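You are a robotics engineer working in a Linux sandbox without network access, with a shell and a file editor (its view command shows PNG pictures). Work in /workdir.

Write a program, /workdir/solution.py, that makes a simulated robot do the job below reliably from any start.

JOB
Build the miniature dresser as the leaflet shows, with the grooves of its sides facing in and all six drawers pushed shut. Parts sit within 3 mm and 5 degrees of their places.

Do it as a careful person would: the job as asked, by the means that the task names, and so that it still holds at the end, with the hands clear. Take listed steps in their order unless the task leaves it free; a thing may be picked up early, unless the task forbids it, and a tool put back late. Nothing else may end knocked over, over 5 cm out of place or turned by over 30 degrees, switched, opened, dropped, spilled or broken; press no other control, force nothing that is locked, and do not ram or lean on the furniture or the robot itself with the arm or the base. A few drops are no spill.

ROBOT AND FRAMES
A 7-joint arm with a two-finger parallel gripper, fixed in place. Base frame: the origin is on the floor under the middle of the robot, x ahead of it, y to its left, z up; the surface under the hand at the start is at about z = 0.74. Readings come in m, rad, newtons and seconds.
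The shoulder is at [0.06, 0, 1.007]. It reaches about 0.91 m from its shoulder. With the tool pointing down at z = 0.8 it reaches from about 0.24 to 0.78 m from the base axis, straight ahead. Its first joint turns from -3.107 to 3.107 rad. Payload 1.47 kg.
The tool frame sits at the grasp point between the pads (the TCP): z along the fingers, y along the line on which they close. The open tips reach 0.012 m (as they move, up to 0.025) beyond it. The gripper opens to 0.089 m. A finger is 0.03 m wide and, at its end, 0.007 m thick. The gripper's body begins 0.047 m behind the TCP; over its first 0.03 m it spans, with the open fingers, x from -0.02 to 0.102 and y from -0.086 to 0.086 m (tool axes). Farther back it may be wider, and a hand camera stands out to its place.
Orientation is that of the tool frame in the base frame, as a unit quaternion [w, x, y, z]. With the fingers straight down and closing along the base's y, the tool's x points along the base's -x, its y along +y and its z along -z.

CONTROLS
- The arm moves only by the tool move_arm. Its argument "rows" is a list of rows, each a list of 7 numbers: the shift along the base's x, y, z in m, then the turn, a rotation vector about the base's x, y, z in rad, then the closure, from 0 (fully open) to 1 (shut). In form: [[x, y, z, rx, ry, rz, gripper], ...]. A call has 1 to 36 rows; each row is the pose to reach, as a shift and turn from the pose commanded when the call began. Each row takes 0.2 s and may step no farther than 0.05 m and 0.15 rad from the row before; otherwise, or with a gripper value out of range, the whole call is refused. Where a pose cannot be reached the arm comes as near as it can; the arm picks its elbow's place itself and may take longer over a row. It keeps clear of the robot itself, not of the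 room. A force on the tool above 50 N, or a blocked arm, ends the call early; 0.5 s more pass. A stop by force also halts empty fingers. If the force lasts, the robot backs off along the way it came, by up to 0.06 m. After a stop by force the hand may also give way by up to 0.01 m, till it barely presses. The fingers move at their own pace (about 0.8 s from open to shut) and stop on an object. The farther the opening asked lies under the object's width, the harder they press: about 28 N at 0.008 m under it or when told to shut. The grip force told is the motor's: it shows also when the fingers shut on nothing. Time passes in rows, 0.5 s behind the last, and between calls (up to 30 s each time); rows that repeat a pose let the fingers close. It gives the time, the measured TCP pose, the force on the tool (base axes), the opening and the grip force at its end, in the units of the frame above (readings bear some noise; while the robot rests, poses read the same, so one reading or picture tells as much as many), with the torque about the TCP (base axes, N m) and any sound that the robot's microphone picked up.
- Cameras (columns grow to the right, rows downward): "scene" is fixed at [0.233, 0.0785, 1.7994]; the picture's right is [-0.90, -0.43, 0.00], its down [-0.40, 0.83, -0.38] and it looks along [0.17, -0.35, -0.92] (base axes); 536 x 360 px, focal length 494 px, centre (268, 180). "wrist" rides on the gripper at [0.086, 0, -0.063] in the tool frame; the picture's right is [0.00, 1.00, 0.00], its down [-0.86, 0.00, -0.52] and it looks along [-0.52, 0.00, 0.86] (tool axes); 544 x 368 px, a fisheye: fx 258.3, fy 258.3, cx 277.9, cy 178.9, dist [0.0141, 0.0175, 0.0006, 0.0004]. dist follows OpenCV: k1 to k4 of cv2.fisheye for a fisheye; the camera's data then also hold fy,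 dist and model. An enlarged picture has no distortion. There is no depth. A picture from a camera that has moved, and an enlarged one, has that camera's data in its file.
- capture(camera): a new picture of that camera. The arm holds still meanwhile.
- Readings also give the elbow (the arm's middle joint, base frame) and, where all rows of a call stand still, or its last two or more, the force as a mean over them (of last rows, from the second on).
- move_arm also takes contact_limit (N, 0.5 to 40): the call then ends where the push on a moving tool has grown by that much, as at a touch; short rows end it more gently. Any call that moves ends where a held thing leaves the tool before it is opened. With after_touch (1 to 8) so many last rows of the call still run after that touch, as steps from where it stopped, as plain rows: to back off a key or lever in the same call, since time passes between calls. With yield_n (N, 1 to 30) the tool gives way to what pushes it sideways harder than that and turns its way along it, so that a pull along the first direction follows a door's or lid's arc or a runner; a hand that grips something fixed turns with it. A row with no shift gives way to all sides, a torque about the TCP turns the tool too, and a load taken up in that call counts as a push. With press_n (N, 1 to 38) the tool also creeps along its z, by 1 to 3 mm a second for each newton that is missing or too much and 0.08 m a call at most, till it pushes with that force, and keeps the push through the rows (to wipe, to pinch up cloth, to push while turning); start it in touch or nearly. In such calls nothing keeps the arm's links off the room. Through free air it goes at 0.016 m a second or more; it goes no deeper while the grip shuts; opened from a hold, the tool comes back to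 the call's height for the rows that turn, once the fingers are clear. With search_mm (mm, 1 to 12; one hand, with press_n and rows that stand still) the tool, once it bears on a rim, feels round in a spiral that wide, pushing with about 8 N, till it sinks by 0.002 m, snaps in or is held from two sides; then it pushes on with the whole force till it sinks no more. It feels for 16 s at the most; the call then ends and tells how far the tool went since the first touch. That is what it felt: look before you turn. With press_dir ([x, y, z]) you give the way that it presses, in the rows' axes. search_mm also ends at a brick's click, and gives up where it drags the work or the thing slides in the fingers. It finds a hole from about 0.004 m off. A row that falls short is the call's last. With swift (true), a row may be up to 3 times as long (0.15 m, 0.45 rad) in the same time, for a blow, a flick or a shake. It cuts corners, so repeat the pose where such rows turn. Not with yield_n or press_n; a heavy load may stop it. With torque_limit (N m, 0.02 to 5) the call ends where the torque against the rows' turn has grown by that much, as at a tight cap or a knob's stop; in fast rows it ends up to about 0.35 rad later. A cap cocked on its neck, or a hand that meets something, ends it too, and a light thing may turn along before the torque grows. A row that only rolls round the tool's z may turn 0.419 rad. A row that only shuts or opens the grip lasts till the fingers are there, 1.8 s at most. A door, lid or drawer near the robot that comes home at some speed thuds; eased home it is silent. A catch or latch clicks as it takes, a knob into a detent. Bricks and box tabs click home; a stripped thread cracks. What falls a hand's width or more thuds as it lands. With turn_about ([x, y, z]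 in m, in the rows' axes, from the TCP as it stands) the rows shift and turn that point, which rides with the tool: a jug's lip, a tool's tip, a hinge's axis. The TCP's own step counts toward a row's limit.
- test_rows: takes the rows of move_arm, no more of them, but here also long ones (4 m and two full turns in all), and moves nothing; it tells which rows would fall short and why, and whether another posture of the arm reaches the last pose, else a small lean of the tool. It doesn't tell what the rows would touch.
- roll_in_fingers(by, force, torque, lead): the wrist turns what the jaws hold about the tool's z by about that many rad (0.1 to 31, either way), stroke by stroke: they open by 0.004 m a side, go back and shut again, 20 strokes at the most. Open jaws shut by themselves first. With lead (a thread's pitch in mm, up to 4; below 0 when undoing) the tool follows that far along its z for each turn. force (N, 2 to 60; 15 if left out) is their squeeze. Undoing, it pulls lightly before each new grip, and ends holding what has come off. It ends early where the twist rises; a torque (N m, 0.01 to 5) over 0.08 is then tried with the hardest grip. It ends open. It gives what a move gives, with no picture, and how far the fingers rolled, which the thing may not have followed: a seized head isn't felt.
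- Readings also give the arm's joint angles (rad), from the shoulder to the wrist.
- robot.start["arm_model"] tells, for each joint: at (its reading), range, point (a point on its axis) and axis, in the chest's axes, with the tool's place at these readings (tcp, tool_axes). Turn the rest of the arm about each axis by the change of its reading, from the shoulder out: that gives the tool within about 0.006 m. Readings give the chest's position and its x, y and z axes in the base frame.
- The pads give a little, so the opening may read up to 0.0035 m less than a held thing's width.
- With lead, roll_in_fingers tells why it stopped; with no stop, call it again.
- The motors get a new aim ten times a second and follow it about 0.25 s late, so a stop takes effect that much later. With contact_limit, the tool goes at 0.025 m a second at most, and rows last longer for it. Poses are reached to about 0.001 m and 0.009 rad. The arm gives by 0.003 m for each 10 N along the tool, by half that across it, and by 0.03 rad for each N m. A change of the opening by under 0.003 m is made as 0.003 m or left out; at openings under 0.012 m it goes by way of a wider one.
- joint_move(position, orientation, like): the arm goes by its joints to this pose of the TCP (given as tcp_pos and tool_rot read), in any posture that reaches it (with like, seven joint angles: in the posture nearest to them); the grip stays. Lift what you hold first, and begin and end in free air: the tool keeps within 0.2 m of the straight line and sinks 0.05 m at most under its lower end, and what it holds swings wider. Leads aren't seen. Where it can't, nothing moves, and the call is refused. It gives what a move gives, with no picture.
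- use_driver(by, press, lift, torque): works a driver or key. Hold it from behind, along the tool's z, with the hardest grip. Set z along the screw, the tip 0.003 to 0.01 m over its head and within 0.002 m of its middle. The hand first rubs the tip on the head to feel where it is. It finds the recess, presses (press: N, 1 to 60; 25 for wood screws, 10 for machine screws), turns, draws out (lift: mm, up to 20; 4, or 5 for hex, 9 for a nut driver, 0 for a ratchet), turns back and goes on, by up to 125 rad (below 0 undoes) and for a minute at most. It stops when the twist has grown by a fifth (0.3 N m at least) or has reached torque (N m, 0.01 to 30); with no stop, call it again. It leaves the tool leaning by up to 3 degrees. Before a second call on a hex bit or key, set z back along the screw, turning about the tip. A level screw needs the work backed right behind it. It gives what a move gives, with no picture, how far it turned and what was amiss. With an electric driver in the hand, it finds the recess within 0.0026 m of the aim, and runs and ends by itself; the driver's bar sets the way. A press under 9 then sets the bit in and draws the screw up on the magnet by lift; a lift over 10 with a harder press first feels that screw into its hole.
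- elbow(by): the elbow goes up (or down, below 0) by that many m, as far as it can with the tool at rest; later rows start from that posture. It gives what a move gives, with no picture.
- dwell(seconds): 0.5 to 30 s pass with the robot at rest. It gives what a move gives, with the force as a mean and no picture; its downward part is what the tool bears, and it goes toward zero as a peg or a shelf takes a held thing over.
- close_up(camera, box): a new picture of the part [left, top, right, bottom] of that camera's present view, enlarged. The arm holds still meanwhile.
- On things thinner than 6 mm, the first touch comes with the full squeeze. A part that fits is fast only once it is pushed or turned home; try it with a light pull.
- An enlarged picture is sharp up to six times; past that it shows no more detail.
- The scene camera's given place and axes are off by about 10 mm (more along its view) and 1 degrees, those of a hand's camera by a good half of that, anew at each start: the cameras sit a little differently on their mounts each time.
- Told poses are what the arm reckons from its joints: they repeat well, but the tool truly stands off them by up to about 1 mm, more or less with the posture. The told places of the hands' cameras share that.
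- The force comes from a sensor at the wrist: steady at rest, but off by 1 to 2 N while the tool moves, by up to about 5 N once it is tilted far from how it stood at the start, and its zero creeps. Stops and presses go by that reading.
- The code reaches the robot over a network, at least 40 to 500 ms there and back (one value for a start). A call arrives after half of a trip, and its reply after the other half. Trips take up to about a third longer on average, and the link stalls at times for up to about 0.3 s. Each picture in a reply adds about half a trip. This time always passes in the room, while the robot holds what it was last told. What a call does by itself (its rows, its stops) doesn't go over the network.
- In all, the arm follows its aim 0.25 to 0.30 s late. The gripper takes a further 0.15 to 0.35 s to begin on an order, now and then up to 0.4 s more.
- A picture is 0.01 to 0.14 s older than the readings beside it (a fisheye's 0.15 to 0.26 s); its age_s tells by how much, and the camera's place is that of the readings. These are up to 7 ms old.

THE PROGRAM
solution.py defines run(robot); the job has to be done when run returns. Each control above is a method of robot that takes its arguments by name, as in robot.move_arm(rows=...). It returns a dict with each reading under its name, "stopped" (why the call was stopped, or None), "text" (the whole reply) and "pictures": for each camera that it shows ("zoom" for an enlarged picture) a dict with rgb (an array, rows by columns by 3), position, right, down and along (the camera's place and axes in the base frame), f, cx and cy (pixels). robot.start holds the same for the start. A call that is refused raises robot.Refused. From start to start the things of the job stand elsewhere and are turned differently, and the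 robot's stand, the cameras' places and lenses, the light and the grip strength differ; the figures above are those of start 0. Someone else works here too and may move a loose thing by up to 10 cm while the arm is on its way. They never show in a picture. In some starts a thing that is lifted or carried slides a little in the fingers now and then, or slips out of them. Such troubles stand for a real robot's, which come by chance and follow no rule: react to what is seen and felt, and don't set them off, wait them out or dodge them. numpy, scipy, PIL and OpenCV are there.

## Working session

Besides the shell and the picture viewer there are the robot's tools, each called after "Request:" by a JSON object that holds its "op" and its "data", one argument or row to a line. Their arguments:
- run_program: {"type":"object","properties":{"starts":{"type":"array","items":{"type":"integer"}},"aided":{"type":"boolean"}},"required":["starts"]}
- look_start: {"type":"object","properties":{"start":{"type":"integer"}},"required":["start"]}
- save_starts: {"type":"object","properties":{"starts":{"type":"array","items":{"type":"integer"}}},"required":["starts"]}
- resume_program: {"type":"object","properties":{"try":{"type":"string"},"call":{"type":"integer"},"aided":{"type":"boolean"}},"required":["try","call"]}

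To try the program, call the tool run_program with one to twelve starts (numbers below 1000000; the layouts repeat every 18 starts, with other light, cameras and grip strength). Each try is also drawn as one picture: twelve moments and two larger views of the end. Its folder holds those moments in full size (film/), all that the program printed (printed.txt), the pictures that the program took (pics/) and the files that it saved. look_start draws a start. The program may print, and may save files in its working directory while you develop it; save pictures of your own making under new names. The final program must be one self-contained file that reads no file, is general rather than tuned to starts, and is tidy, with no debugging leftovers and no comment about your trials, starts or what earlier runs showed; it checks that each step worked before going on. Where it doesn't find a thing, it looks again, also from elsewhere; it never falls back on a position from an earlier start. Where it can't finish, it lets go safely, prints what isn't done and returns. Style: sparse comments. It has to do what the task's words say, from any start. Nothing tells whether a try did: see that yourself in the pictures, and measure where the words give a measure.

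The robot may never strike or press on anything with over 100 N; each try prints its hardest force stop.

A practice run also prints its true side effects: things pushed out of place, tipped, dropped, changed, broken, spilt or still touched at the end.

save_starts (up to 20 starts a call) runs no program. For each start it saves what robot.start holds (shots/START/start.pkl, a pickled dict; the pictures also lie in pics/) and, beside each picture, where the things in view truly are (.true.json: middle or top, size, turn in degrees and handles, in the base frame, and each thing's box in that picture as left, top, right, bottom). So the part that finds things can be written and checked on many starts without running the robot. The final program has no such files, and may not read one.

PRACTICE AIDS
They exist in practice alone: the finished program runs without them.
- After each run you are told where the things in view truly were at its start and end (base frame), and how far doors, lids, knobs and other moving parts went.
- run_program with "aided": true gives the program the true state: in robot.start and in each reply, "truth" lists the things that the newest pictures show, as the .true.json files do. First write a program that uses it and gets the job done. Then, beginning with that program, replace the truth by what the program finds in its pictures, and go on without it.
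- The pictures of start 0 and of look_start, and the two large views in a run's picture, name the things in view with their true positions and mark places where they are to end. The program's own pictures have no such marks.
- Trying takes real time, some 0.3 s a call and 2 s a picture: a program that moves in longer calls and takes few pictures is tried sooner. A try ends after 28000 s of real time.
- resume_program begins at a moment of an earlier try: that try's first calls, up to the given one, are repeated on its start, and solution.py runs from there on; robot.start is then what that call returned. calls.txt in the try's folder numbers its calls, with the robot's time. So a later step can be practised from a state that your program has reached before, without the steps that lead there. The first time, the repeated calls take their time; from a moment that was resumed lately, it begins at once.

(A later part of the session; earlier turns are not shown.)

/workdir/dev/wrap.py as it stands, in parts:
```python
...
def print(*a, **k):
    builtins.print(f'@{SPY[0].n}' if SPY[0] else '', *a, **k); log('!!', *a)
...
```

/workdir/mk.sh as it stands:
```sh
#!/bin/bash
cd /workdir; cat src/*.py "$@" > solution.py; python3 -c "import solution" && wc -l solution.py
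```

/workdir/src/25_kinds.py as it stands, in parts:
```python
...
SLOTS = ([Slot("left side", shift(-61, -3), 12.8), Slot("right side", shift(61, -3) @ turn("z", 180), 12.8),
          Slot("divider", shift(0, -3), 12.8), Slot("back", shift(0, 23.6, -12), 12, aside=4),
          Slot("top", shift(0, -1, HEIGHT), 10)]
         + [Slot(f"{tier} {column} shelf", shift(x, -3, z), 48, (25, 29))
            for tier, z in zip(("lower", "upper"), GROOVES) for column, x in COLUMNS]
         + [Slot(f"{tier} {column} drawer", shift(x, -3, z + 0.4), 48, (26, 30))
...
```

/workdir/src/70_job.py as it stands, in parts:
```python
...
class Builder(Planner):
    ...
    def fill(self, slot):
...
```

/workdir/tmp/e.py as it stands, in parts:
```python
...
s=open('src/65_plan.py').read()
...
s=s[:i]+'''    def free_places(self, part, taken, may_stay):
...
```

```bash
cd /workdir && cat src/40_arm.py src/50_bench.py
```

```text
# ---------------------------------------------------------------- the arm

class Trouble(Exception):
    """A step didn't work out; the caller looks again and retries."""


class Chain:
    """The arm's kinematics, for choosing postures."""

    def __init__(self, start):
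        model = start["arm_model"]
        chest = frame(np.transpose(start["chest axes"]), start["chest position"])
        self.at, (self.low, self.high) = np.array(model["at"]), np.transpose(model["range"])
        self.points, self.axes = apply(chest, np.array(model["point"])), np.array(model["axis"]) @ chest[:3, :3].T
        self.axes /= norm(self.axes, axis=1)[:, None]
        self.tool = chest @ frame(Rotation.from_matrix(np.transpose(model["tool_axes"])).as_matrix(), model["tcp"])
        self.shoulder = self.points[0]

    def forward(self, joints):
        m, points, axes = np.eye(4), [], []
        for point, axis, angle in zip(self.points, self.axes, joints - self.at):
            points.append(apply(m, point))
            axes.append(m[:3, :3] @ axis)
            rot = cv2.Rodrigues(axis * angle)[0]
            m = m @ frame(rot, point - rot @ point)
        return m @ self.tool, np.array(points), np.array(axes)

    def solve(self, goal, seed):
        """Joints for the pose, with the elbow as upright as the limits allow; None if out of reach."""
        low, high = self.low + 0.1, self.high - 0.1
        # The arm bridges the small gap in its wrist's roll by itself, with a swing of the elbow.
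        low[3], low[6], high[6] = 0.62, -3.19, 3.19
        q, lean = np.clip(seed, low, high), 0.004 * np.array([0, 0, 1, 0, 0.5, 0, 0])
        for _ in range(40):
            pose, points, axes = self.forward(q)
            miss = np.r_[goal[:3, 3] - pose[:3, 3], 0.3 * cv2.Rodrigues(goal[:3, :3] @ pose[:3, :3].T)[0][:, 0]]
            rates = np.vstack([np.cross(axes, pose[:3, 3] - points).T, 0.3 * axes.T, np.diag(lean)])
            wanted, free = np.r_[miss, -lean * q], np.ones(7, bool)
            for _ in range(3):
                j = rates * free
                d = np.linalg.solve(j.T @ j + 1e-4 * np.eye(7), j.T @ wanted)
                stuck = free & ((q <= low) & (d < 0) | (q >= high) & (d > 0))
                if not stuck.any():
                    break
                free &= ~stuck
            q = np.clip(q + d * min(1.0, 0.5 / max(np.abs(d).max(), 1e-9)), low, high)
            if np.abs(d).max() < 3e-3:
                break
        near_body = q[0] > 1.8 and q[1] > 0.75
        return q if norm(miss) < 2 * MM and abs(q[2]) < 1.3 and not near_body else None

    def postures(self, goal):
        wrist = goal[:3, 3] - 0.25 * goal[:3, 2] - self.shoulder
        if norm(wrist) > 0.75:
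            return []
        seed = np.array([np.arctan2(wrist[1], wrist[0]), 0, 0, 1.6, 0, 1.5, 0])
        x = self.forward(seed)[0][:3, :3].T @ goal[:3, 0]
        roll = np.arctan2(x[1], x[0])
        rolls = [roll] if abs(roll) < 2.4 else [roll, roll - np.sign(roll) * 2 * np.pi]
        found = [self.solve(goal, np.r_[seed[:6], r]) for r in rolls]
        return sorted((q for q in found if q is not None), key=lambda q: abs(q[2]) + 0.5 * abs(q[6]))

    def line(self, first, last, shares):
        """The tool's poses on the direct way between two postures."""
        return [self.forward(first + s * (last - first))[0] for s in shares]

    def sweep(self, first, last):
        """The poses between the ends of that way, a row apart at the most."""
        shares = np.linspace(0, 1, 21)
        poses = self.line(first, last, shares)
        rows = np.cumsum([0] + [max(np.divide(gap(a, b), (40, 7.6))) for a, b in zip(poses, poses[1:])])
        return self.line(first, last, np.interp(np.linspace(0, rows[-1], int(rows[-1]) + 2), rows, shares)[1:-1])


def apart(a, b):
    """How much two postures differ, leaving aside turns of two joints that cancel each other."""
    d = a - b
    return np.abs([d[0] + d[2], d[1], d[3], d[5], d[4] + d[6]]).max()


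def between(a, b, share):
    rot = cv2.Rodrigues(rotvec(b @ inv(a)) * share)[0]
    return frame(rot @ a[:3, :3], a[:3, 3] + (b[:3, 3] - a[:3, 3]) * share)


class Arm:
    def __init__(self, robot):
        self.robot, self.chain = robot, Chain(robot.start)
        self.closure, self.mount, self.lens = 0.0, np.eye(4), View(robot.start["pictures"]["wrist"])
        self.read(robot.start)
        self.aim = self.pose

    def read(self, reply):
        w, x, y, z = reply["tool_rot"]
        self.pose = frame(Rotation.from_quat([x, y, z, w]).as_matrix(), reply["tcp_pos"])
        self.opening, self.joints = reply["gripper_width"] / MM, np.array(reply["joint angles"])
        self.stopped = reply["stopped"]

    def move(self, *legs, touch=None):
        """Straight moves; a leg is (pose, mm for each row). True if the last pose was reached."""
        path, last = [], self.aim
        for goal, pace in legs:
            length, angle = gap(last, goal)
            count = max(1, int(np.ceil(max(length / pace, angle / min(8.4, max(1.0, 0.4 * pace))))))
            path += [between(last, goal, (k + 1) / count) for k in range(count)]
            last = goal
        options = {"contact_limit": float(touch)} if touch else {}
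        while path:
            part = list(itertools.takewhile(lambda p: gap(self.aim, p)[1] < 150, path[:36]))
            path = path[len(part):]
            rows = [[*(p[:3, 3] - self.aim[:3, 3]), *rotvec(p @ inv(self.aim)), self.closure] for p in part]
            self.read(self.robot.move_arm(rows=np.array(rows).tolist(), **options))
            self.aim = part[-1]
            length, angle = gap(self.aim, self.pose)
            if self.stopped or length > 5 or angle > 2.5:
                self.aim = self.pose
                return False
        return True

    def go(self, goal, pace=30):
        """A straight move through free air, made good once if it falls short."""
        if not self.move((goal, pace)) and (self.stopped or not self.move((goal, pace))):
            raise Trouble(f"the arm didn't get there ({self.stopped or 'out of reach'})")

    def grip(self, opening):
        self.closure = float(np.clip(1 - opening / 88.9, 0, 1))
        self.move((self.aim, 1))

    def repose(self, joints):
        """Takes up the posture nearest to these joints, with the tool's pose unchanged."""
        x, y, z, w = Rotation.from_matrix(self.aim[:3, :3]).as_quat().tolist()
        try:
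            self.read(self.robot.joint_move(position=self.aim[:3, 3].tolist(), orientation=[w, x, y, z],
                                            like=joints.tolist()))
        except self.robot.Refused:
            return
        if self.stopped:
            self.aim = self.pose
            raise Trouble(f"the arm was stopped ({self.stopped})")

    def view(self, picture):
        view = View(picture, self.pose, self.opening)
        view.pose = view.mounted(self.mount)
        return view

    def settle(self):
        self.read(self.robot.dwell(seconds=0.5))
        length, angle = gap(self.aim, self.pose)
        if length > 1.2 or angle > 0.7:
            self.aim = self.pose

    def zoom(self, middle, half):
        half = np.minimum(np.clip(half, 46, 170), np.minimum(middle, self.lens.size - middle))
        area = np.rint(np.r_[middle - half, middle + half]).astype(int).tolist()
        return self.view(self.robot.close_up(camera="wrist", box=area)["pictures"]["zoom"])

    def look(self):
        """A wide picture of what lies before the wrist camera."""
        self.settle()
        return self.zoom(self.lens.centre, 135)

    def look_at(self, points, margin=6):
        """An enlarged wrist picture of these points, with a margin in mm."""
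        self.settle()
        seen = apply(inv(self.pose @ self.mount @ CAMERA), points)
        pixels = self.lens.pixels(seen).clip([4, 4], self.lens.size - [5, 24])
        return self.zoom((pixels.min(axis=0) + pixels.max(axis=0)) / 2,
                         np.ptp(pixels, axis=0).max() / 2 + self.lens.f * margin * MM / norm(seen, axis=1).min())


# ---------------------------------------------------------------- what stands where

class Bench:
    """The known parts, with clearance checks, routes and measurements.

    `home` is the dresser's frame as it was first found, and stays with the board. The base is loose, so `site`
    follows it.
    """

    def __init__(self, robot):
        self.robot, self.arm = robot, Arm(robot)
        self.home, self.base, self.parts = np.eye(4), Part(KINDS["base"], np.eye(4)), []
        self.held, self.hold, self.racks, self.stand = None, np.eye(4), np.zeros((0, 3)), None
        self.floor, self.board_hue, self.leaflet = TABLE, None, leaflet(-330, 330, 105)
        self.failed, self.setbacks, self.dice = [], 0, np.random.default_rng(0)

    @property
    def site(self):
        return self.base.pose

    @property
    def built(self):
        return [self.base] + [p for p in self.parts if p.slot]

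    @property
    def loose(self):
        return [p for p in self.parts if not p.slot and p is not self.held]

    def cloud(self, *skip):
        """Points on everything that the hand may meet."""
        sheet = np.linspace(*self.leaflet.edges.swapaxes(0, 1), 40).reshape(-1, 3)
        return np.vstack([apply(self.home, sheet)] + [apply(p.pose, p.kind.bulk.skin) for p in [self.base] + self.parts
                                                      if p is not self.held and p not in skip])

    def clearance(self, body, pose, cloud):
        corners = apply(inv(self.home) @ pose, body.corners)
        return min(body.distance(apply(inv(pose), cloud)), corners[:, 2].min() / MM - self.floor,
                   DECK.depth(corners).min() / MM, self.leaflet.depth(corners).min() / MM)

    def free(self, tool, cloud):
        """Clearance (mm) of the hand as it is now, and of what it holds, with the tool at this pose."""
        least = self.clearance(Hand.at(self.arm.opening), tool, cloud)
        return min(least, self.clearance(self.held.kind.bulk, tool @ self.hold, cloud)) if self.held else least

    # ------------------------------------------------------------ routes

    def perch(self, tool, joints, height, cloud):
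        """A roomy pose at this height, over the given one or beside it, with a free way to it and its posture."""
        rise = max(0.0, self.home[2, 3] + height * MM - tool[2, 3])
        inward = np.r_[(self.arm.chain.shoulder - tool[:3, 3])[:2], 0]
        least, best, most = min(self.free(tool, cloud), 6) - 0.5, None, 0
        for pull in sorted({0, 30 * MM, 0.3 * rise, 0.6 * rise, rise, -0.4 * rise}, key=lambda p: (p < 0, p)):
            high = frame(pos=pull * inward / norm(inward) + [0, 0, rise]) @ tool
            room = self.free(high, cloud)
            posture = self.arm.chain.solve(high, joints) if room > most else None
            if posture is not None and apart(posture, joints) < 1.2 and all(
                    self.free(between(tool, high, s), cloud) > least for s in np.linspace(0.2, 0.95, 9) ** 2):
                best, most = (high, posture), room + 3
            if most > 28:
                break
        return best

    def route(self, goal, joints, cloud):
        """The lowest roomy way between two perches, else the least tight: its share of the room wanted, its poses
        and its last posture."""
        arm, best = self.arm, (0, None, None)
        for height in (50, 80, 120, 160, 200, 215, 230, 260, 300, 340, 380):
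            first = self.perch(arm.aim, arm.joints, height, cloud)
            second = first and self.perch(goal, joints, height, cloud)
            if second:
                way = [first[0], *arm.chain.sweep(first[1], second[1]), second[0]]
                slack = min(self.free(pose, cloud) / (12 + 50 * s * (1 - s))
                            for pose, s in zip(way, np.linspace(0, 1, len(way))))
                best = max(best, (slack, way, second[1]), key=lambda r: r[0])
                if slack > 1:
                    break
        return best

    def repose(self, joints, cloud):
        """Takes up the planned posture if the arm has strayed from it, high enough for the hand's swing."""
        arm, low = self.arm, self.arm.aim
        swing = arm.chain.line(arm.joints, joints, np.linspace(0, 1, 9))
        for rise in (0, 40, 80, 130) if np.abs(joints - arm.joints).max() > 0.3 else ():
            up = shift(z=rise)
            if min(self.free(up @ pose, cloud) for pose in swing) > 18 and arm.chain.solve(up @ low, joints) is not None:
                if rise:
                    arm.go(up @ low)
                arm.repose(joints)
                if rise:
                    arm.go(low)
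                return

    def travel(self, goal, joints, least=0.45):
        """Rises as far as needed, swings over, and comes down to the goal."""
        arm, cloud = self.arm, self.cloud()
        if apart(joints, arm.joints) > 0.35 or any(
                self.free(between(arm.aim, goal, s), cloud) < 8 for s in np.linspace(0, 1, 8)):
            slack, way, posture = self.route(goal, joints, cloud)
            if slack < least:
                raise Trouble("there is no free way")
            if not arm.move((way[0], 30), *((pose, 48 if slack > 1 else 14) for pose in way)):
                raise Trouble(f"the arm was stopped on its way ({arm.stopped or 'out of reach'})")
            self.repose(posture, cloud)
        if not np.allclose(arm.aim, goal):
            arm.go(goal)

    def vantage(self, point, distance, side, lean):
        """The tool's pose from which the camera looks at the point from this far."""
        rot = (self.home @ turn("z", side) @ DOWN @ turn("y", -lean))[:3, :3]
        return frame(rot, point - rot @ (CAMERA @ shift(z=distance))[:3, 3])

    def posture(self, goal):
        found = self.arm.chain.postures(goal)
        return min(found, key=lambda q: 4 * abs(q[2]) + np.abs(q - self.arm.joints).max()) if found else None

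    def visit(self, goals):
        """Goes to the first of these poses that can be reached in free air."""
        cloud = self.cloud()
        for goal in goals:
            joints = self.posture(goal) if self.free(goal, cloud) > 15 else None
            if joints is not None and abs(joints[2]) < 0.5 and 0.8 < joints[3] < 2.8:
                try:
                    self.travel(goal, joints, 0.8)
                    return True
                except Trouble:
                    pass
        return False

    def overlook(self, point, distance):
        """Brings the camera over a point, as upright as the reach allows and with little turning."""
        goals = [(tilt, self.vantage(point, distance, side, tilt - 31))
                 for tilt in (0, 10, 20, 30, 42) for side in range(0, 360, 30)]
        goals.sort(key=lambda g: 5 * g[0] + gap(self.arm.aim, g[1])[1])
        return self.visit(goal for _, goal in goals)

    # ------------------------------------------------------------ measurements

    def covers(self, view, part):
        """The bodies that may hide this part in the view."""
        camera, eye, found = inv(view.pose), view.pose[:3, 3], []
        ray = part.centre - eye
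        for other in ([] if part.kind is self.base.kind else [self.base]) + self.parts:
            share = np.clip((other.centre - eye) @ ray / (ray @ ray), 0, 1)
            if other is not part and (norm(eye + share * ray - other.centre)
                                      < other.kind.bulk.radius + share * part.kind.bulk.radius):
                found.append((other.kind.bulk, camera @ other.pose))
        if view.tool is not None:
            found.append((Hand.at(view.opening).shown, camera @ view.tool))
        return found

    def fit(self, parts, views, pivot, sigma, shape=None):
        """Fits these parts, as one rigid group, to the views; `motion` is how far they were off."""
        sigma = np.r_[spread(*sigma), [0.7 * MM] * 2 * len(views) * (len(views) > 1)]
        sights = [(view, shape or part.kind.bulk,
                   lambda d, k=6 + 2 * i, a=inv(view.pose) @ pivot, b=inv(pivot) @ part.pose:
                   frame(pos=np.r_[d[k:k + 2], 0, 0, 0][:3]) @ a @ twist(d) @ b,
                   self.covers(view, part)) for i, view in enumerate(views) for part in parts]
        fit = Fit(sights, sigma)
        fit.motion = pivot @ twist(fit.d) @ inv(pivot)
        return fit

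    def measure(self, part, views, sigma, shape=None):
        """Fits one part, with its doubts given in the dresser's axes."""
        fit = self.fit([part], views, frame(self.site[:3, :3], part.centre), sigma, shape)
        fit.pose = fit.motion @ part.pose
        return fit

    def study(self, part, view, pivot, sigma):
        """Fits one part to a view from the hand.

        Of a thin part that is seen edge on, the long edges fix its plane, and the short ones its place within that.
        """
        was, within = part.pose, np.array([True, False, True, False, True, False])
        if part.kind.thin and abs(was[:3, 1] @ pivot[:3, 1]) > 0.7:
            part.pose = self.fit([part], [view], pivot, np.where(within, 0.1, sigma)).motion @ was
            fit = self.fit([part], [view], pivot, np.where(within, sigma, 0.1), part.kind.shape.stressed(0.1, 3, 0.1))
        else:
            fit = self.fit([part], [view], pivot, sigma)
        fit.pose, part.pose = fit.motion @ part.pose, was
        return fit

    def calibrate(self):
        """Looks at the base from all round, to learn its pose and how the camera truly sits on the hand."""
        views, seen = [], []
        for side, lean in ((90, -28), (45, 12), (0, -25), (-45, 12), (-90, -28), (-135, -10), (135, -10), (180, -28)):
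            if len(views) < 5 and self.visit([self.vantage(self.home[:3, 3], 240, side, lean)]):
                view = self.arm.look_at(self.base.corners, 20)
                fit = self.measure(self.base, [view], (7, 7, 5, 1, 1, 1.5))
                if fit.support > 0.55:
                    views.append(view)
                    seen.append(apply(inv(view.pose) @ fit.pose, BASE.corners))
                    self.home = self.base.pose = level(between(self.home, fit.pose, 1 / len(views)))
        if len(views) < 3:
            raise Trouble("the base can't be seen well")
        home = self.home
        sigma = np.concatenate([spread(10, 10, 10, 0.1, 0.1, 3), spread(6, 6, 6, 0.7, 0.7, 0.7)]
                               + [spread(0.25, 0.25, 0.25, 0.04, 0.04, 0.04)] * len(views))
        sights = [(view, BASE, lambda d, v=view, k=12 + 6 * i:
                   inv(v.mounted(twist(d[6:12] + d[k:k + 6]))) @ home @ twist(d[:6]), self.covers(view, self.base))
                  for i, view in enumerate(views)]

        def misses(x):
            pixels = [v.pixels(apply(pose(x * sigma), BASE.corners)) - v.pixels(corners)
                      for (v, _, pose, _), corners in zip(sights, seen)]
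            return np.r_[np.ravel(pixels), x]

        fit = Fit(sights, sigma, least_squares(misses, 0 * sigma).x * sigma, search=False)
        self.home = self.base.pose = home @ twist(fit.d[:6])
        self.arm.mount = twist(fit.d[6:12])

    def follow(self, place):
        """Slides the dresser, with all that is fitted to it, over the board to this pose."""
        moved = level(inv(self.site) @ place)
        moved[2, 3] = 0
        motion = self.site @ moved @ inv(self.site)
        for part in self.built:
            part.pose = motion @ part.pose

    def match(self, view, slot):
        """Fits the dresser's carcass, as far as it stood before this slot's turn, to a view."""
        parts = [p for p in self.built if not p.slot or not (p.slot.slides or p.slot is slot)]
        pivot = self.site @ slot.at(slot.stroke / 2)
        fit = widen(lambda sigma: self.fit(parts, [view], pivot, sigma),
                    (1.5, 1.5, 0.5, 0.1, 0.1, 0.6), (0.62, 0.04, (6, 6, 0.5, 0.1, 0.1, 3)))
        fit.pose = fit.motion @ self.site
        return fit
```

```bash
cd /workdir && cat src/60_scout.py; cat dev/resume.py dev/x_back.py dev/drops.py dev/show.sh
```

```text
# ---------------------------------------------------------------- looking for the parts

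class Scout(Bench):
    """Finds the base and the loose parts."""

    STATIONS = ([(x, 5) for x in (-340, -155, 30, 215, 400)] + [(x, -150) for x in (400, 215, 30, -155, -340)],
                [(x, y) for x, y in zip(np.linspace(-420, 460, 12), itertools.cycle((40, -190)))])

    def find_base(self):
        arm, template = self.arm, Template(BASE, UPRIGHT)
        room, start = shift(z=WORKTOP - TABLE), arm.pose
        self.floor = min(275, (start[2, 3] - room[2, 3]) / MM - 45)
        views = [View(self.robot.start["pictures"]["scene"]), arm.view(self.robot.start["pictures"]["wrist"])]
        for angle in (35, -35, 70, -70, 110, -110, 0):
            guesses = [g for v in views for g in Chart([v], room, ((-300, 860), (-860, 860)), 4).find(template, 2)]
            for score, pose in sorted(guesses, key=lambda g: -g[0])[:3]:
                self.home = self.base.pose = pose
                if score > 0.28 and self.overlook(pose[:3, 3], 420) and self.confirm_base(template):
                    self.floor = ABOVE_ALL
                    return
            shoulder = frame(pos=arm.chain.shoulder)
            self.visit([shoulder @ turn("z", angle) @ inv(shoulder) @ start])
            views = [View(self.robot.capture(camera="scene")["pictures"]["scene"]), arm.look()]
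        raise Trouble("the dresser's base wasn't found")

    def confirm_base(self, template):
        view = self.arm.look_at(self.base.corners, 50)
        pose = Chart([view], self.home, ((-160, 160), (-160, 160))).find(template, 1)[0][1]
        fits = [self.measure(Part(self.base.kind, pose @ turn("z", angle)), [view], (2, 2, 5, 0.5, 0.5, 1.5))
                for angle in (0, 180)]
        best = max(fits, key=lambda f: f.support)
        if best.support > 0.68:
            self.home = self.base.pose = level(best.pose)
        return best.support > 0.68

    def find_dresser(self, slot):
        """Looks for the dresser round its last place, in case it has been pushed away."""
        if not self.overlook(self.base.centre, 380):
            return
        view, was = self.arm.look_at(self.base.corners, 120), self.site
        topped = any(p.kind.name == "top" for p in self.built)
        template = Template(TOP, UPRIGHT, HEIGHT - BOARD) if topped else Template(BASE, UPRIGHT)
        fits = []
        for pose in [was] + [pose for _, pose in Chart([view], was, ((-130, 130), (-130, 130))).find(template, 3)]:
            self.follow(pose if pose[:3, 0] @ was[:3, 0] > 0 else pose @ turn("z", 180))
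            fits.append(self.match(view, slot))
        best = max(fits, key=lambda f: f.support)
        self.follow(best.pose if best.support > 0.5 else was)

    def survey(self, spots):
        views = []
        for x, y in spots:
            if self.overlook(apply(self.home, np.array([x, y, BOARD]) * MM), 310):
                if self.arm.opening < 85:
                    self.arm.grip(89)
                views.append(self.arm.look())
        return views

    def get_bearings(self, views):
        """Learns the board's hue in this light, and where the foot of the leaflet's white sheet stands."""
        board = np.random.default_rng(0).uniform(DECK.points.min(axis=0), DECK.points.max(axis=0), (500, 3))
        board[:, 2] = BOARD * MM
        self.board_hue = np.median(self.hues(self.base, board, views), axis=0)
        x, y = np.meshgrid(np.arange(-400, 400, 4.0), np.arange(100, 170, 2.0))
        points, votes = apply(self.home, np.stack([x, y, 0 * x + TABLE], axis=-1).reshape(-1, 3) * MM), 0
        for view in views:
            pixels = view.project(points).reshape(*x.shape, 2)
            _, green, blue = np.moveaxis(view.sample(pixels) + 4, -1, 0)
            white = (np.log(green / blue) < self.board_hue[1] - 0.12) & (green > 45)
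            votes = votes + view.within(pixels) * np.where(white, 1, -1)
        columns = (votes > 0).sum(axis=0) > 1
        xs, feet = x[0, columns], y[(votes > 0).argmax(axis=0)[columns], 0]
        if len(xs) > 80:
            slope, foot = theilslopes(feet, xs, method="joint")[:2]
            xs = xs[np.abs(feet - foot - slope * xs) < 5]
            if np.ptp(xs) > 400:
                self.leaflet = leaflet(xs[0] - 10, xs[-1] + 10, (foot + slope * xs).min() - 4)

    # ------------------------------------------------------------ judging a guess

    def hidden(self, part, eye):
        """The share of a part that the others hide from the eye."""
        points = apply(part.pose, part.kind.shape.skin[::7])
        hidden = np.zeros(len(points), bool)
        for other in [self.base] + self.parts:
            if other is not part and norm(other.centre - part.centre) < 0.2:
                back = inv(other.pose)
                hidden |= other.kind.shape.hides(apply(back, eye), apply(back, points))
        return hidden.mean()

    def showing(self, part, views, share=0.5):
        """The views that take in this share of a part, and in which little stands before it."""
        return [v for v in views
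                if v.within(v.project(part.corners)).mean() > share and self.hidden(part, v.pose[:3, 3]) < 0.6]

    def hues(self, part, points, views):
        """The hues that the views show at these points of a part."""
        colours = [np.zeros((0, 3))]
        for view in views:
            seen = apply(inv(view.pose) @ part.pose, points)
            pixels = view.pixels(seen)
            shown = view.within(pixels)
            for body, pose in self.covers(view, part):
                back = inv(pose)
                shown &= ~body.hides(back[:3, 3], apply(back, seen))
            if shown.any():
                colours.append(view.sample(pixels[shown, None])[:, 0])
        return -np.diff(np.log(np.vstack(colours) + 4), axis=1)

    def likeness(self, part, views):
        """How well the part's picture agrees with its wood, from 0 to 1."""
        middle, doubt = part.kind.wood
        off = (self.hues(part, part.kind.shape.core, views) - self.board_hue - middle) / doubt
        return np.exp(-0.5 * (off ** 2).sum(axis=1)).sum() / max(1, len(off))

    def judge(self, part, views):
        """Fits a guess to the views, allowing for a tilt if need be, and gives its quality.

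        The standing back gets an allowance, as its rack hides one of its long edges.
        """
        views = self.showing(part, views)
        if not views:
            return 0.0
        fit = widen(lambda sigma: self.measure(part, views, sigma), (2, 2, 2, 2, 2, 3), (0.65, 0.08, (2, 2, 6, 9, 9, 3)))
        part.pose = fit.pose
        allowance = 1.18 if part.kind.name == "back" and abs(part.pose[2, 1]) < 0.5 else 1.0
        return allowance * (fit.support + fit.balance) / 2 * min(1.0, 0.5 + self.likeness(part, views))

    @staticmethod
    def underside(pose, views):
        """True if a drawer should show its hollow in this pose, but no view finds a change of shade inside its rim."""
        steps = []
        for view in views:
            eye = apply(inv(pose), view.pose[:3, 3])
            if eye[2] > 0.45 * norm(eye):
                shades = np.log(view.sample(view.project(apply(pose, RIM)).reshape(-1, 2, 2)).mean(axis=2) + 4)
                steps.append(np.abs(np.diff(shades)).mean())
        return max(steps, default=1) < 0.18

    def identify(self, part, views, margin=0.0):
        """Makes the part whichever of its look-alikes the views bear out best. True if it stays as it was."""
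        kind, pose, options = part.kind, part.pose, []
        for part.kind, turned in itertools.product(kind.twins, kind.turns):
            part.pose = pose @ turned
            fit = self.measure(part, views, (1.2, 1.2, 1.2, 1.5, 1.5, 1.5))
            unchanged = part.kind is kind and any(np.allclose(turned, same) for same in kind.same)
            refuted = kind.name == "drawer" and self.underside(fit.pose, views)
            options.append((fit.evidence + margin * unchanged - 100 * refuted, unchanged, part.kind, fit.pose))
        _, unchanged, part.kind, part.pose = max(options, key=lambda o: o[0])
        return unchanged

    def inspect(self, part, views, doubtful):
        """Adds the views that a guess lacks: both faces of what stands on edge, a closer one of what is in doubt."""
        thin = part.pose[:3, np.argmin(part.kind.shape.high - part.kind.shape.low)]
        for normal in (thin, -thin) if abs(thin[2]) < 0.5 else ():
            rays = [v.pose[:3, 3] - part.centre for v in self.showing(part, views, 0.9)]
            if not any(0.28 < normal @ ray / norm(ray) < 0.7 for ray in rays):
                x, y, _ = normal @ self.home[:3, :3]
                if self.visit(self.vantage(part.centre, 280, np.arctan2(x, -y) / DEG + swing, tilt - 31)
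                              for tilt in (26, 18) for swing in (20, -20, 45, -45)):
                    views.append(self.arm.look_at(part.corners, 50))
        if doubtful and self.overlook(part.centre, 260):
            views.append(self.arm.look_at(part.corners, 25))

    # ------------------------------------------------------------ searching

    def lacking(self, kind):
        return sum(p.kind is kind for p in self.parts) < kind.count

    def overlaps(self, part):
        core = apply(part.pose, part.kind.shape.core)
        return any(np.mean([s.depth(apply(inv(other.pose), core)) < 1.2 * MM for s in other.kind.shape.solids], axis=1)
                   .sum() > 0.2 for other in [self.base] + self.parts if norm(other.centre - part.centre) < 0.1)

    def search(self, views, area):
        """Adds the parts that are lacking, as far as the views show them in the area."""
        chart, guesses = Chart(views, self.home, area, 2.5), []
        # A doubtful guess at a part's usual rest has to wait, and compete with those at its other rests.
        for rests, least in ((slice(0, 1), 0.56), (slice(1, None), 0.38)):
            fresh = [Part(kind, pose) for kind in KINDS.values() if self.lacking(kind)
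                     for rest in kind.rests[rests] for _, pose in chart.find(Template(kind.bulk, *rest), 20)]
            guesses += [(self.judge(part, views), part) for part in fresh
                        if not self.overlaps(part) and self.likeness(part, views) > 0.3]
            for quality, part in sorted(guesses, key=lambda g: -g[0]):
                if quality < least or self.overlaps(part) or not any(map(self.lacking, part.kind.twins)):
                    continue
                self.inspect(part, views, quality < 0.56)
                self.identify(part, self.showing(part, views))
                if self.lacking(part.kind) and self.judge(part, views) > 0.47:
                    self.parts.append(part)

    def review(self, count, centre=None):
        """Looks round a place, then everywhere, until it is known where so many parts lie."""
        self.floor, rounds = ABOVE_ALL, list(self.STATIONS)
        if centre is not None:
            x, y, _ = apply(inv(self.home), centre) / MM
            rounds.insert(0, [(x - 65, y + 40), (x + 65, y + 40), (x, y - 70)])
            rounds = [np.clip(spots + self.dice.normal(0, 12, np.shape(spots)), (-440, -210), (480, 50))
                      for spots in rounds]
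        for spots in rounds:
            views = self.survey(spots)
            if not views:
                continue
            if self.board_hue is None:
                self.get_bearings(views)
            for part in self.loose:
                if self.showing(part, views, 0.95) and self.judge(part, views) < 0.45:
                    self.parts.remove(part)
            low, high = np.clip([np.min(spots, axis=0) - 150, np.max(spots, axis=0) + 150], (-560, -270), (580, 150))
            self.search(views, list(zip(low, high)))
            if len(self.parts) >= count:
                break
        self.floor = TABLE

    def note_racks(self):
        """Racks stay behind where the parts were found: blocks beside those that stand, strips under the others."""
        board = self.home[2, 3] + BOARD * MM
        for part in self.parts:
            shape, points = part.kind.shape, apply(part.pose, part.kind.shape.skin)
            thin = part.pose[:3, np.argmin(shape.high - shape.low)]
            if part.kind.name == "back":
                self.stand = part.pose
            if part.kind.name in ("top", "shelf"):
                self.racks = np.vstack([self.racks, points * [1, 1, 0] + [0, 0, board]])
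            elif part.kind.name != "drawer":
                feet = points[points[:, 2] < board + 12 * MM]
                self.racks = np.vstack([self.racks, *(feet + d * MM * thin for d in (-7, 0, 7))])


import sys,pickle
run,call=sys.argv[1],int(sys.argv[2])
M=pickle.load(open(f'/workdir/runs/{run}/log.pkl','rb'))['marks']; w=M[call]; w['first']=M[min(M)]['parts']
open('/workdir/solution.py','a').write(f'\nRESUME = {pickle.dumps(w)!r}\n')

# ---- fault injection (practice only)
DROP = dict(armed=True, left=None)
_install, _move = Builder.install, Arm.move
def install(b, slot):
    if slot.name == 'back' and DROP['armed']:
        DROP.update(armed=False, b=b, left=np.random.default_rng(int(abs(b.home[0, 3] * 1e7)) % 100000).uniform(-0.35, 0.95))
    try: return _install(b, slot)
    finally: DROP['left'] = None
def move(a, *legs, touch=None):
    if DROP['left'] is None: return _move(a, *legs, touch=touch)
    share, DROP['left'] = DROP['left'], None
    if share < 0: _move(a, (between(a.aim, legs[0][0], 1 + 2 * share), 30))
    else: _move(a, *legs[:max(1, int(share * len(legs) + 0.5))], touch=touch)
    was = a.closure; a.grip(a.opening + 14); a.closure = was; _move(a, (a.aim, 1))
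    print('DROP', np.round(apply(inv(DROP['b'].home) @ a.pose @ DROP['b'].hold, DROP['b'].held.kind.shape.middle) / MM))
    a.stopped = 'dropped'
    return False
Builder.install, Arm.move = install, move
def main(b):
    for slot in SLOTS[:3]: b.fill(slot)
    slot = SLOTS[3]; b.pick, b.failed, b.setbacks = None, [], 0
    try: b.step(slot)
    except Trouble: pass
    b.recover(slot); mark(b, slot)
    print([brief(b, p) for p in b.parts if p.kind.name == 'back'], len(b.parts))
    if b.visit(b.vantage(apply(b.home, np.array([-170, 0, -20]) * MM), 380, side, -8) for side in (0, 20, -20)):
        v = b.arm.look(); cv2.imwrite('landed.jpg', v.rgb[..., ::-1])

# ---- fault injection (practice only)
DROP = dict(rng=None, slots=None, left=None)
_install, _move = Builder.install, Arm.move
def install(b, slot):
    if DROP['rng'] is None:
        rng = DROP['rng'] = np.random.default_rng(int(abs(b.home[0, 3] * 1e7)) % 100000)
        DROP['slots'] = {SLOTS[k] for k in WHICH(rng)}
    if slot in DROP['slots']:
        DROP['slots'].discard(slot); DROP['left'] = DROP['rng'].uniform(0.05, 0.95); DROP['name'] = slot.name; DROP['b'] = b
    try: return _install(b, slot)
    finally: DROP['left'] = None
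def move(a, *legs, touch=None):
    if DROP['left'] is None: return _move(a, *legs, touch=touch)
    share, DROP['left'] = DROP['left'], None
    n = max(1, int(share * len(legs) + 0.5))
    _move(a, *legs[:n], touch=touch)
    was = a.closure; a.grip(a.opening + 14); a.closure = was; _move(a, (a.aim, 1))
    print('DROP', DROP['name'], np.round(apply(inv(DROP['b'].home) @ a.pose @ DROP['b'].hold, DROP['b'].held.kind.shape.middle) / MM))
    a.stopped = 'dropped'
    return False
Builder.install, Arm.move = install, move
def WHICH(rng): return [rng.integers(0, 3), 4, rng.integers(5, 9), *rng.choice(np.arange(9, 15), 2, replace=False), 15]
#!/bin/bash
# usage: show.sh RUN "pattern" N
grep -m1 -A$3 -- "$2" /workdir/runs/$1/log.txt | sed 's/ q=\[[^]]*\]//; s/ bal=.*//; s/move_arm rows=/mv/; s/lim=None //; s/  */ /g' | cut -c1-${4:-170}
```

```bash
cd /workdir && cat > dev/x_fill3.py <<'EOF'

def main(b):
    b.fill(SLOTS[3])
    print('done', [s.name for s in b.done])
EOF
./mk.sh dev/wrap.py dev/x_fill3.py && python3 dev/resume.py 035_start99 211 && cat dev/load.py | head -60
```

```text
2156 solution.py
import sys,pickle,json,time,glob,functools
sys.path.insert(0,'/workdir')
from solution import *
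import solution
from PIL import Image
@functools.cache
def files(run):
    fs=[f for f in sorted(glob.glob(f'/workdir/runs/{run}/pics/*.png'),key=lambda f:int(f.split('/')[-1].split('_')[0])) if '/000_' not in f and f.count('.')==1]
    if 'RESUME = b' in open(f'/workdir/runs/{run}/solution.py').read(): fs=fs[next(i for i,f in enumerate(fs) if '_wrist' in f):]
    return fs
def pic(run,index):
    f=files(run)[index-1]; d=json.load(open(f[:-4]+'.json')); d['rgb']=np.array(Image.open(f).convert('RGB')); d['file']=f; return d
def views(run, items):
    vs=[]
    for index,tool,opening,pose in items:
        p=pic(run,index); v=View(p,tool,opening); v.pose=pose; v.file=p['file']; vs.append(v)
    return vs
def bench(start, cls=None):
    class R: pass
    R.start=pickle.load(open(f'/workdir/shots/{start%18}/start.pkl','rb'))
    return (cls or Builder)(R)
@functools.cache
def logof(run): return pickle.load(open(f'/workdir/runs/{run}/log.pkl','rb'))
def case(run,k):
    F=logof(run)['fits'][k]; b=bench(int(run.split('start')[1])); restore(b,F['world']); vs=views(run,F['views'])
    parts=[([b.base]+b.parts)[p] if isinstance(p,int) else Part(KINDS[p[0]],p[1]) for p in F['parts']]
    return b,parts,vs,F
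def draw(fits, view, colours=((0,255,0),(0,0,255),(255,200,0)), gamma=0.7):
    im=(255*(np.ascontiguousarray(view.rgb[...,::-1])/255)**gamma).astype(np.uint8)
    for fit,c in zip(fits,colours):
        for (v,shape,seen,covers),t in zip(fit.sights,getattr(fit,'traces',[])):
            if v is view:
                for p,w in zip(v.pixels(apply(seen(fit.d),t.points)),t.weight):
                    if w>0.05: cv2.circle(im,tuple(np.int32(p*16)),12,c,-1,cv2.LINE_AA,4)
    cv2.putText(im,' '.join(f'{f.support:.2f}' for f in fits),(4,530),0,0.6,(0,255,255),2)
    return im
def sheet(ims,cols,out='tmp/m.png',scale=1.0):
    ims=list(ims)+[0*ims[0]]*(-len(ims)%cols)
    m=np.vstack([np.hstack(ims[i:i+cols]) for i in range(0,len(ims),cols)]); cv2.imwrite(out,cv2.resize(m,None,fx=scale,fy=scale,interpolation=cv2.INTER_AREA))

def at_mark(run,call=None):
    M=logof(run)['marks']; w=M[call or max(M)]; w['first']=M[min(M)]['parts']; b=bench(int(run.split('start')[1])); restore(b,w); return b
```

Request:
{"op": "resume_program", "data": {
  "try": "035_start99",
  "call": 211
}}

```text
start 99: the program ran to its end; ended at 564 s after 79 calls; force stops 0; side effects: none; picture: runs/038_start99/film.png
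truly, at the start (base frame, m): dresser side middle [0.223, 0.576, 0.805], turned -45.0 degrees; dresser divider middle [0.177, 0.622, 0.805], turned -45.0 degrees; dresser side middle [0.131, 0.668, 0.805], turned 135.0 degrees; dresser back middle [0.2, 0.723, 0.8], turned -45.0 degrees; dresser top middle [0.132, 0.521, 0.762], turned -45.0 degrees; gallery rail middle [0.032, 0.647, 0.763], turned -45.0 degrees; drawer shelf middle [0.35, 0.301, 0.76], turned -45.0 degrees; drawer shelf middle [0.407, 0.244, 0.76], turned -45.0 degrees; drawer shelf middle [0.463, 0.187, 0.76], turned -45.0 degrees; drawer shelf middle [0.52, 0.131, 0.76], turned -45.0 degrees; miniature drawer middle [0.452, 0.379, 0.762], turned -38.0 degrees; miniature drawer middle [0.419, 0.144, 0.762], turned -135.0 degrees; miniature drawer middle [0.642, 0.387, 0.759], turned 80.0 degrees; miniature drawer middle [0.314, 0.636, 0.762], turned -81.0 degrees; miniature drawer middle [0.5, 0.323, 0.762], turned -124.0 degrees; miniature drawer middle [0.603, 0.19, 0.762], turned 147.0 degrees
truly, at the end (base frame, m): dresser side middle [0.318, 0.547, 0.813], turned -45.0 degrees; dresser divider middle [0.361, 0.504, 0.813], turned -46.0 degrees; dresser side middle [0.404, 0.46, 0.813], turned 135.0 degrees; dresser back middle [0.38, 0.522, 0.807], turned 135.0 degrees; dresser top middle [0.132, 0.521, 0.762], turned -45.0 degrees; gallery rail middle [0.032, 0.647, 0.763], turned -45.0 degrees; drawer shelf middle [0.35, 0.301, 0.76], turned -45.0 degrees; drawer shelf middle [0.407, 0.244, 0.76], turned -45.0 degrees; drawer shelf middle [0.463, 0.187, 0.76], turned -45.0 degrees; drawer shelf middle [0.52, 0.131, 0.76], turned -45.0 degrees; miniature drawer middle [0.452,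 0.379, 0.762], turned -38.0 degrees; miniature drawer middle [0.419, 0.144, 0.762], turned -135.0 degrees; miniature drawer middle [0.643, 0.387, 0.759], turned 80.0 degrees; miniature drawer middle [0.314, 0.636, 0.762], turned -81.0 degrees; miniature drawer middle [0.5, 0.323, 0.762], turned -124.0 degrees; miniature drawer middle [0.603, 0.19, 0.762], turned 147.0 degrees
@76 done ['back', 'left side', 'right side', 'divider']
@76 drift [-0.93 -2.95] -0.3
@79 Not done: top, lower left shelf, lower right shelf, upper left shelf, upper right shelf, bottom left drawer, bottom right drawer, middle left drawer, middle right drawer, upper left drawer, upper right drawer, rail.
@79 t 563.5
```

```bash
cd /workdir && sed 's/ q=\[[^]]*\]//; s/ bal=.*//; s/move_arm rows=/mv/; s/lim=None //; s/  */ /g' runs/038_start99/log.txt | cut -c1-170 | head -50; ./mk.sh dev/wrap.py dev/x_fill3.py && python3 dev/resume.py 036_start96 222
```

```text
== back mark 2 t=420
 take back[-265. -26. -9.][-101. 0. -0.] cost 0.93 room 13 g [ 10. 0. 109.] [-0.42 0. -0.91] [ 1.59 0.47 -0.08 2.37 0.13 -0.52 -1.14]
 route slack 1.07 z 272
 [3] mv15 t=427.1 p=[122.2 586.2 833.7] F=[ 1.4 0.2 -0.5] w=88.8 
 [4] mv2 t=428.2 p=[121.7 586.1 873.5] F=[1.4 0.5 0.5] w=88.8 
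 planned [ 1.59 0.47 -0.08 2.37 0.14 -0.52 -1.14]
 [5] joint_move rows=0 t=429.8 p=[122.1 585.7 873.4] F=[1.6 0.5 0. ] w=88.8 
 [6] mv2 t=430.9 p=[122.5 586.2 833.4] F=[ 1.2 0.7 -0.1] w=88.8 
 [7] mv1 t=432.9 p=[122.3 585.8 833.2] F=[ 1.3 0.8 -0.1] w=30.0 
 fit 1 @9 back: d=[-0.52 -0.11 0.95][ 1.28 -0.19 -0.16] sup=0.84
 [10] mv36 lim=6.0 t=442.9 p=[149. 650. 834.4] F=[1.3 0.2 0. ] w=30.0 
 [11] mv22 lim=6.0 t=448.1 p=[181.5 682.5 852.4] F=[ 1.1 0.4 -0.3] w=30.0 
 [12] mv1 t=449.6 p=[182.2 683.3 852.3] F=[ 1. 0.2 -0.1] w=4.0 
 [13] mv6 t=451.6 p=[181.9 683.1 877.6] F=[ 1.2 0.6 -0.6] w=4.0 
 fit 2 @15 back held: d=[-0. 1.33 0. ][-0. 0. 0.03] sup=0.55
 fit 3 @15 back held: d=[-0.31 0. 0.23][0. 0.02 0. ] sup=0.56
 fit 4 @15 back held: d=[-0. 1.33 0. ][-0. 0. 0.03] sup=0.55
 fit 5 @15 back held: d=[-0.37 0. 0.21][ 0. 0.09 -0. ] sup=0.56
 slid? sup 0.54 ev 32 [-9.96 4.89 17.72]
 fit 6 @17 back held: d=[-0. 1.35 0. ][ 0.04 0. -0.01] sup=0.59
 fit 7 @17 back held: d=[-0.36 0. 0.28][-0. 0.02 0. ] sup=0.59
 fit 8 @17 back held: d=[-0. 1.35 0. ][ 0.04 0. -0.01] sup=0.59
 fit 9 @17 back held: d=[-0.41 0. 0.27][-0. 0.09 0. ] sup=0.59
 slid? sup 0.59 ev 43 [-0.5 1.47 0.4 ]
 set down [-270.49 38.09 -19.6 ]
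 route slack 1.22 z 120
 [18] mv4 t=458.4 p=[204.9 714.1 888.8] F=[ 0.6 0.4 -0.2] w=4.0 
 planned [ 1.23 0.81 0.08 1.19 0.38 0.92 -1.29]
 [19] joint_move rows=0 t=459.6 p=[205.8 714.1 888.4] F=[ 0.6 0.3 -0.5] w=4.0 
 [20] mv1 t=460.6 p=[205.4 714.7 883.6] F=[ 0.9 0.6 -0.6] w=4.0 
 fit 10 @22 back held: d=[0. 1.28 0.01][-0.01 0. -0.09] sup=0.58
 fit 11 @22 back held: d=[-0.53 0. 0.36][-0. 0.01 0. ] sup=0.60
 fit 12 @22 back held: d=[0. 1.28 0.01][-0.01 0. -0.09] sup=0.58
 fit 13 @22 back held: d=[-0.6 0. 0.38][-0. 0.04 0. ] sup=0.60
 slid? sup 0.60 ev 44 [-1.41 1.58 4.29]
 [23] mv36 lim=4.0 t=467.3 p=[205.1 714.7 856.8] F=[0.7 0.4 0.9] w=4.0 STOP stopped in row 17: the force on the tool changed by as much as was asked; the commanded pose n
 [24] mv1 t=468.7 p=[205.1 714.7 856.7] F=[0.8 0.8 0. ] w=12.0 
 [25] mv8 t=471.0 p=[220.4 694.3 911.4] F=[ 0.9 1. -0.4] w=12.0 
== back mark 25 t=471
 take back[-271. 35. 30.][ 3. -0. 0.] cost 0.99 room 9 g [-31. 0. 93.] [ 0. 0. -1.] [ 1.36 1.04 -0.01 0.67 -0.03 1.39 2.14]
 route slack 1.22 z 160
 [26] mv21 t=477.1 p=[216.3 693.4 925.7] F=[0.8 0.5 0.2] w=12.0 
 [27] mv5 t=478.9 p=[217.3 689.6 928.3] F=[ 0.6 0.5 -0.7] w=12.0 
 planned [ 1.36 0.97 -0.01 0.7 -0.03 1.42 2.14]
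 [28] joint_move rows=0 t=480.4 p=[217.1 690.6 928.8] F=[ 0.4 0.1 -0.2] w=12.0 
 [29] mv1 t=482.1 p=[218.5 699.9 901.6] F=[0.4 0.2 0. ] w=12.0 
 OFF [-0.23 1.21 1.54] 0.24088892911204637
 [30] mv1 t=484.2 p=[218.4 699. 900.7] F=[0.5 0.3 0. ] w=22.0 
 fit 14 @32 back: d=[0.02 2.21 0.01][-2.78 0.01 -0.24] sup=0.66
 fit 15 @32 back: d=[1.26 0.01 0.29][-0. 0.07 -0.01] sup=0.68
2156 solution.py
```

Request:
{"op": "resume_program", "data": {
  "try": "036_start96",
  "call": 222
}}

```text
start 96: the program ran to its end; ended at 799 s after 177 calls; force stops 0; side effects: none; picture: runs/039_start96/film.png
truly, at the start (base frame, m): dresser side middle [0.258, 0.541, 0.805], turned -45.0 degrees; dresser divider middle [0.212, 0.587, 0.805], turned -45.0 degrees; dresser side middle [0.166, 0.633, 0.805], turned 135.0 degrees; dresser back middle [0.235, 0.687, 0.8], turned -45.0 degrees; dresser top middle [0.168, 0.486, 0.762], turned -45.0 degrees; gallery rail middle [0.067, 0.612, 0.763], turned -45.0 degrees; drawer shelf middle [0.385, 0.265, 0.76], turned -45.0 degrees; drawer shelf middle [0.442, 0.209, 0.76], turned -45.0 degrees; drawer shelf middle [0.499, 0.152, 0.76], turned -45.0 degrees; drawer shelf middle [0.555, 0.095, 0.76], turned -45.0 degrees; miniature drawer middle [0.285, 0.32, 0.762], turned -104.0 degrees; miniature drawer middle [0.535, 0.409, 0.762], turned -166.0 degrees; miniature drawer middle [0.728, 0.236, 0.762], turned -51.0 degrees; miniature drawer middle [0.443, 0.303, 0.762], turned 55.0 degrees; miniature drawer middle [0.556, 0.285, 0.762], turned -88.0 degrees; miniature drawer middle [0.581, 0.195, 0.762], turned 134.0 degrees
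truly, at the end (base frame, m): dresser side middle [0.357, 0.514, 0.813], turned -45.0 degrees; dresser divider middle [0.4, 0.471, 0.813], turned -45.0 degrees; dresser side middle [0.443, 0.428, 0.813], turned 135.0 degrees; dresser back middle [0.207, 0.661, 0.762], turned -43.0 degrees; dresser top middle [0.168, 0.486, 0.762], turned -45.0 degrees; gallery rail middle [0.067, 0.612, 0.763], turned -45.0 degrees; drawer shelf middle [0.385, 0.265, 0.76], turned -45.0 degrees; drawer shelf middle [0.442, 0.209, 0.76], turned -45.0 degrees; drawer shelf middle [0.555, 0.095, 0.76], turned -45.0 degrees; miniature drawer middle [0.285, 0.32, 0.762], turned -104.0 degrees; miniature drawer middle [0.535, 0.409, 0.762], turned -166.0 degrees; miniature drawer middle [0.443, 0.303, 0.762], turned 55.0 degrees; miniature drawer middle [0.556, 0.285, 0.762], turned -88.0 degrees; miniature drawer middle [0.581, 0.195, 0.762], turned 134.0 degrees; dresser plinth middle [0.402, 0.473, 0.759], turned -45.0 degrees; dresser board middle [0.357, 0.428, 0.75], turned -45.0 degrees
@12 back: the fingers didn't get hold of the back
@38 back: the fingers didn't get hold of the back
@63 back: the fingers didn't get hold of the back
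@89 back: the fingers didn't get hold of the back
@127 back: the back isn't where it was
@151 back: the fingers didn't get hold of the back
@176 back: the fingers didn't get hold of the back
@176 Stopped: the back couldn't be fitted.
@176 drift [-0.03  0.88] -0.1
@177 Not done: back, top, lower left shelf, lower right shelf, upper left shelf, upper right shelf, bottom left drawer, bottom right drawer, middle left drawer, middle right drawer, upper left drawer, upper right drawer, rail.
@177 t 799.4
```

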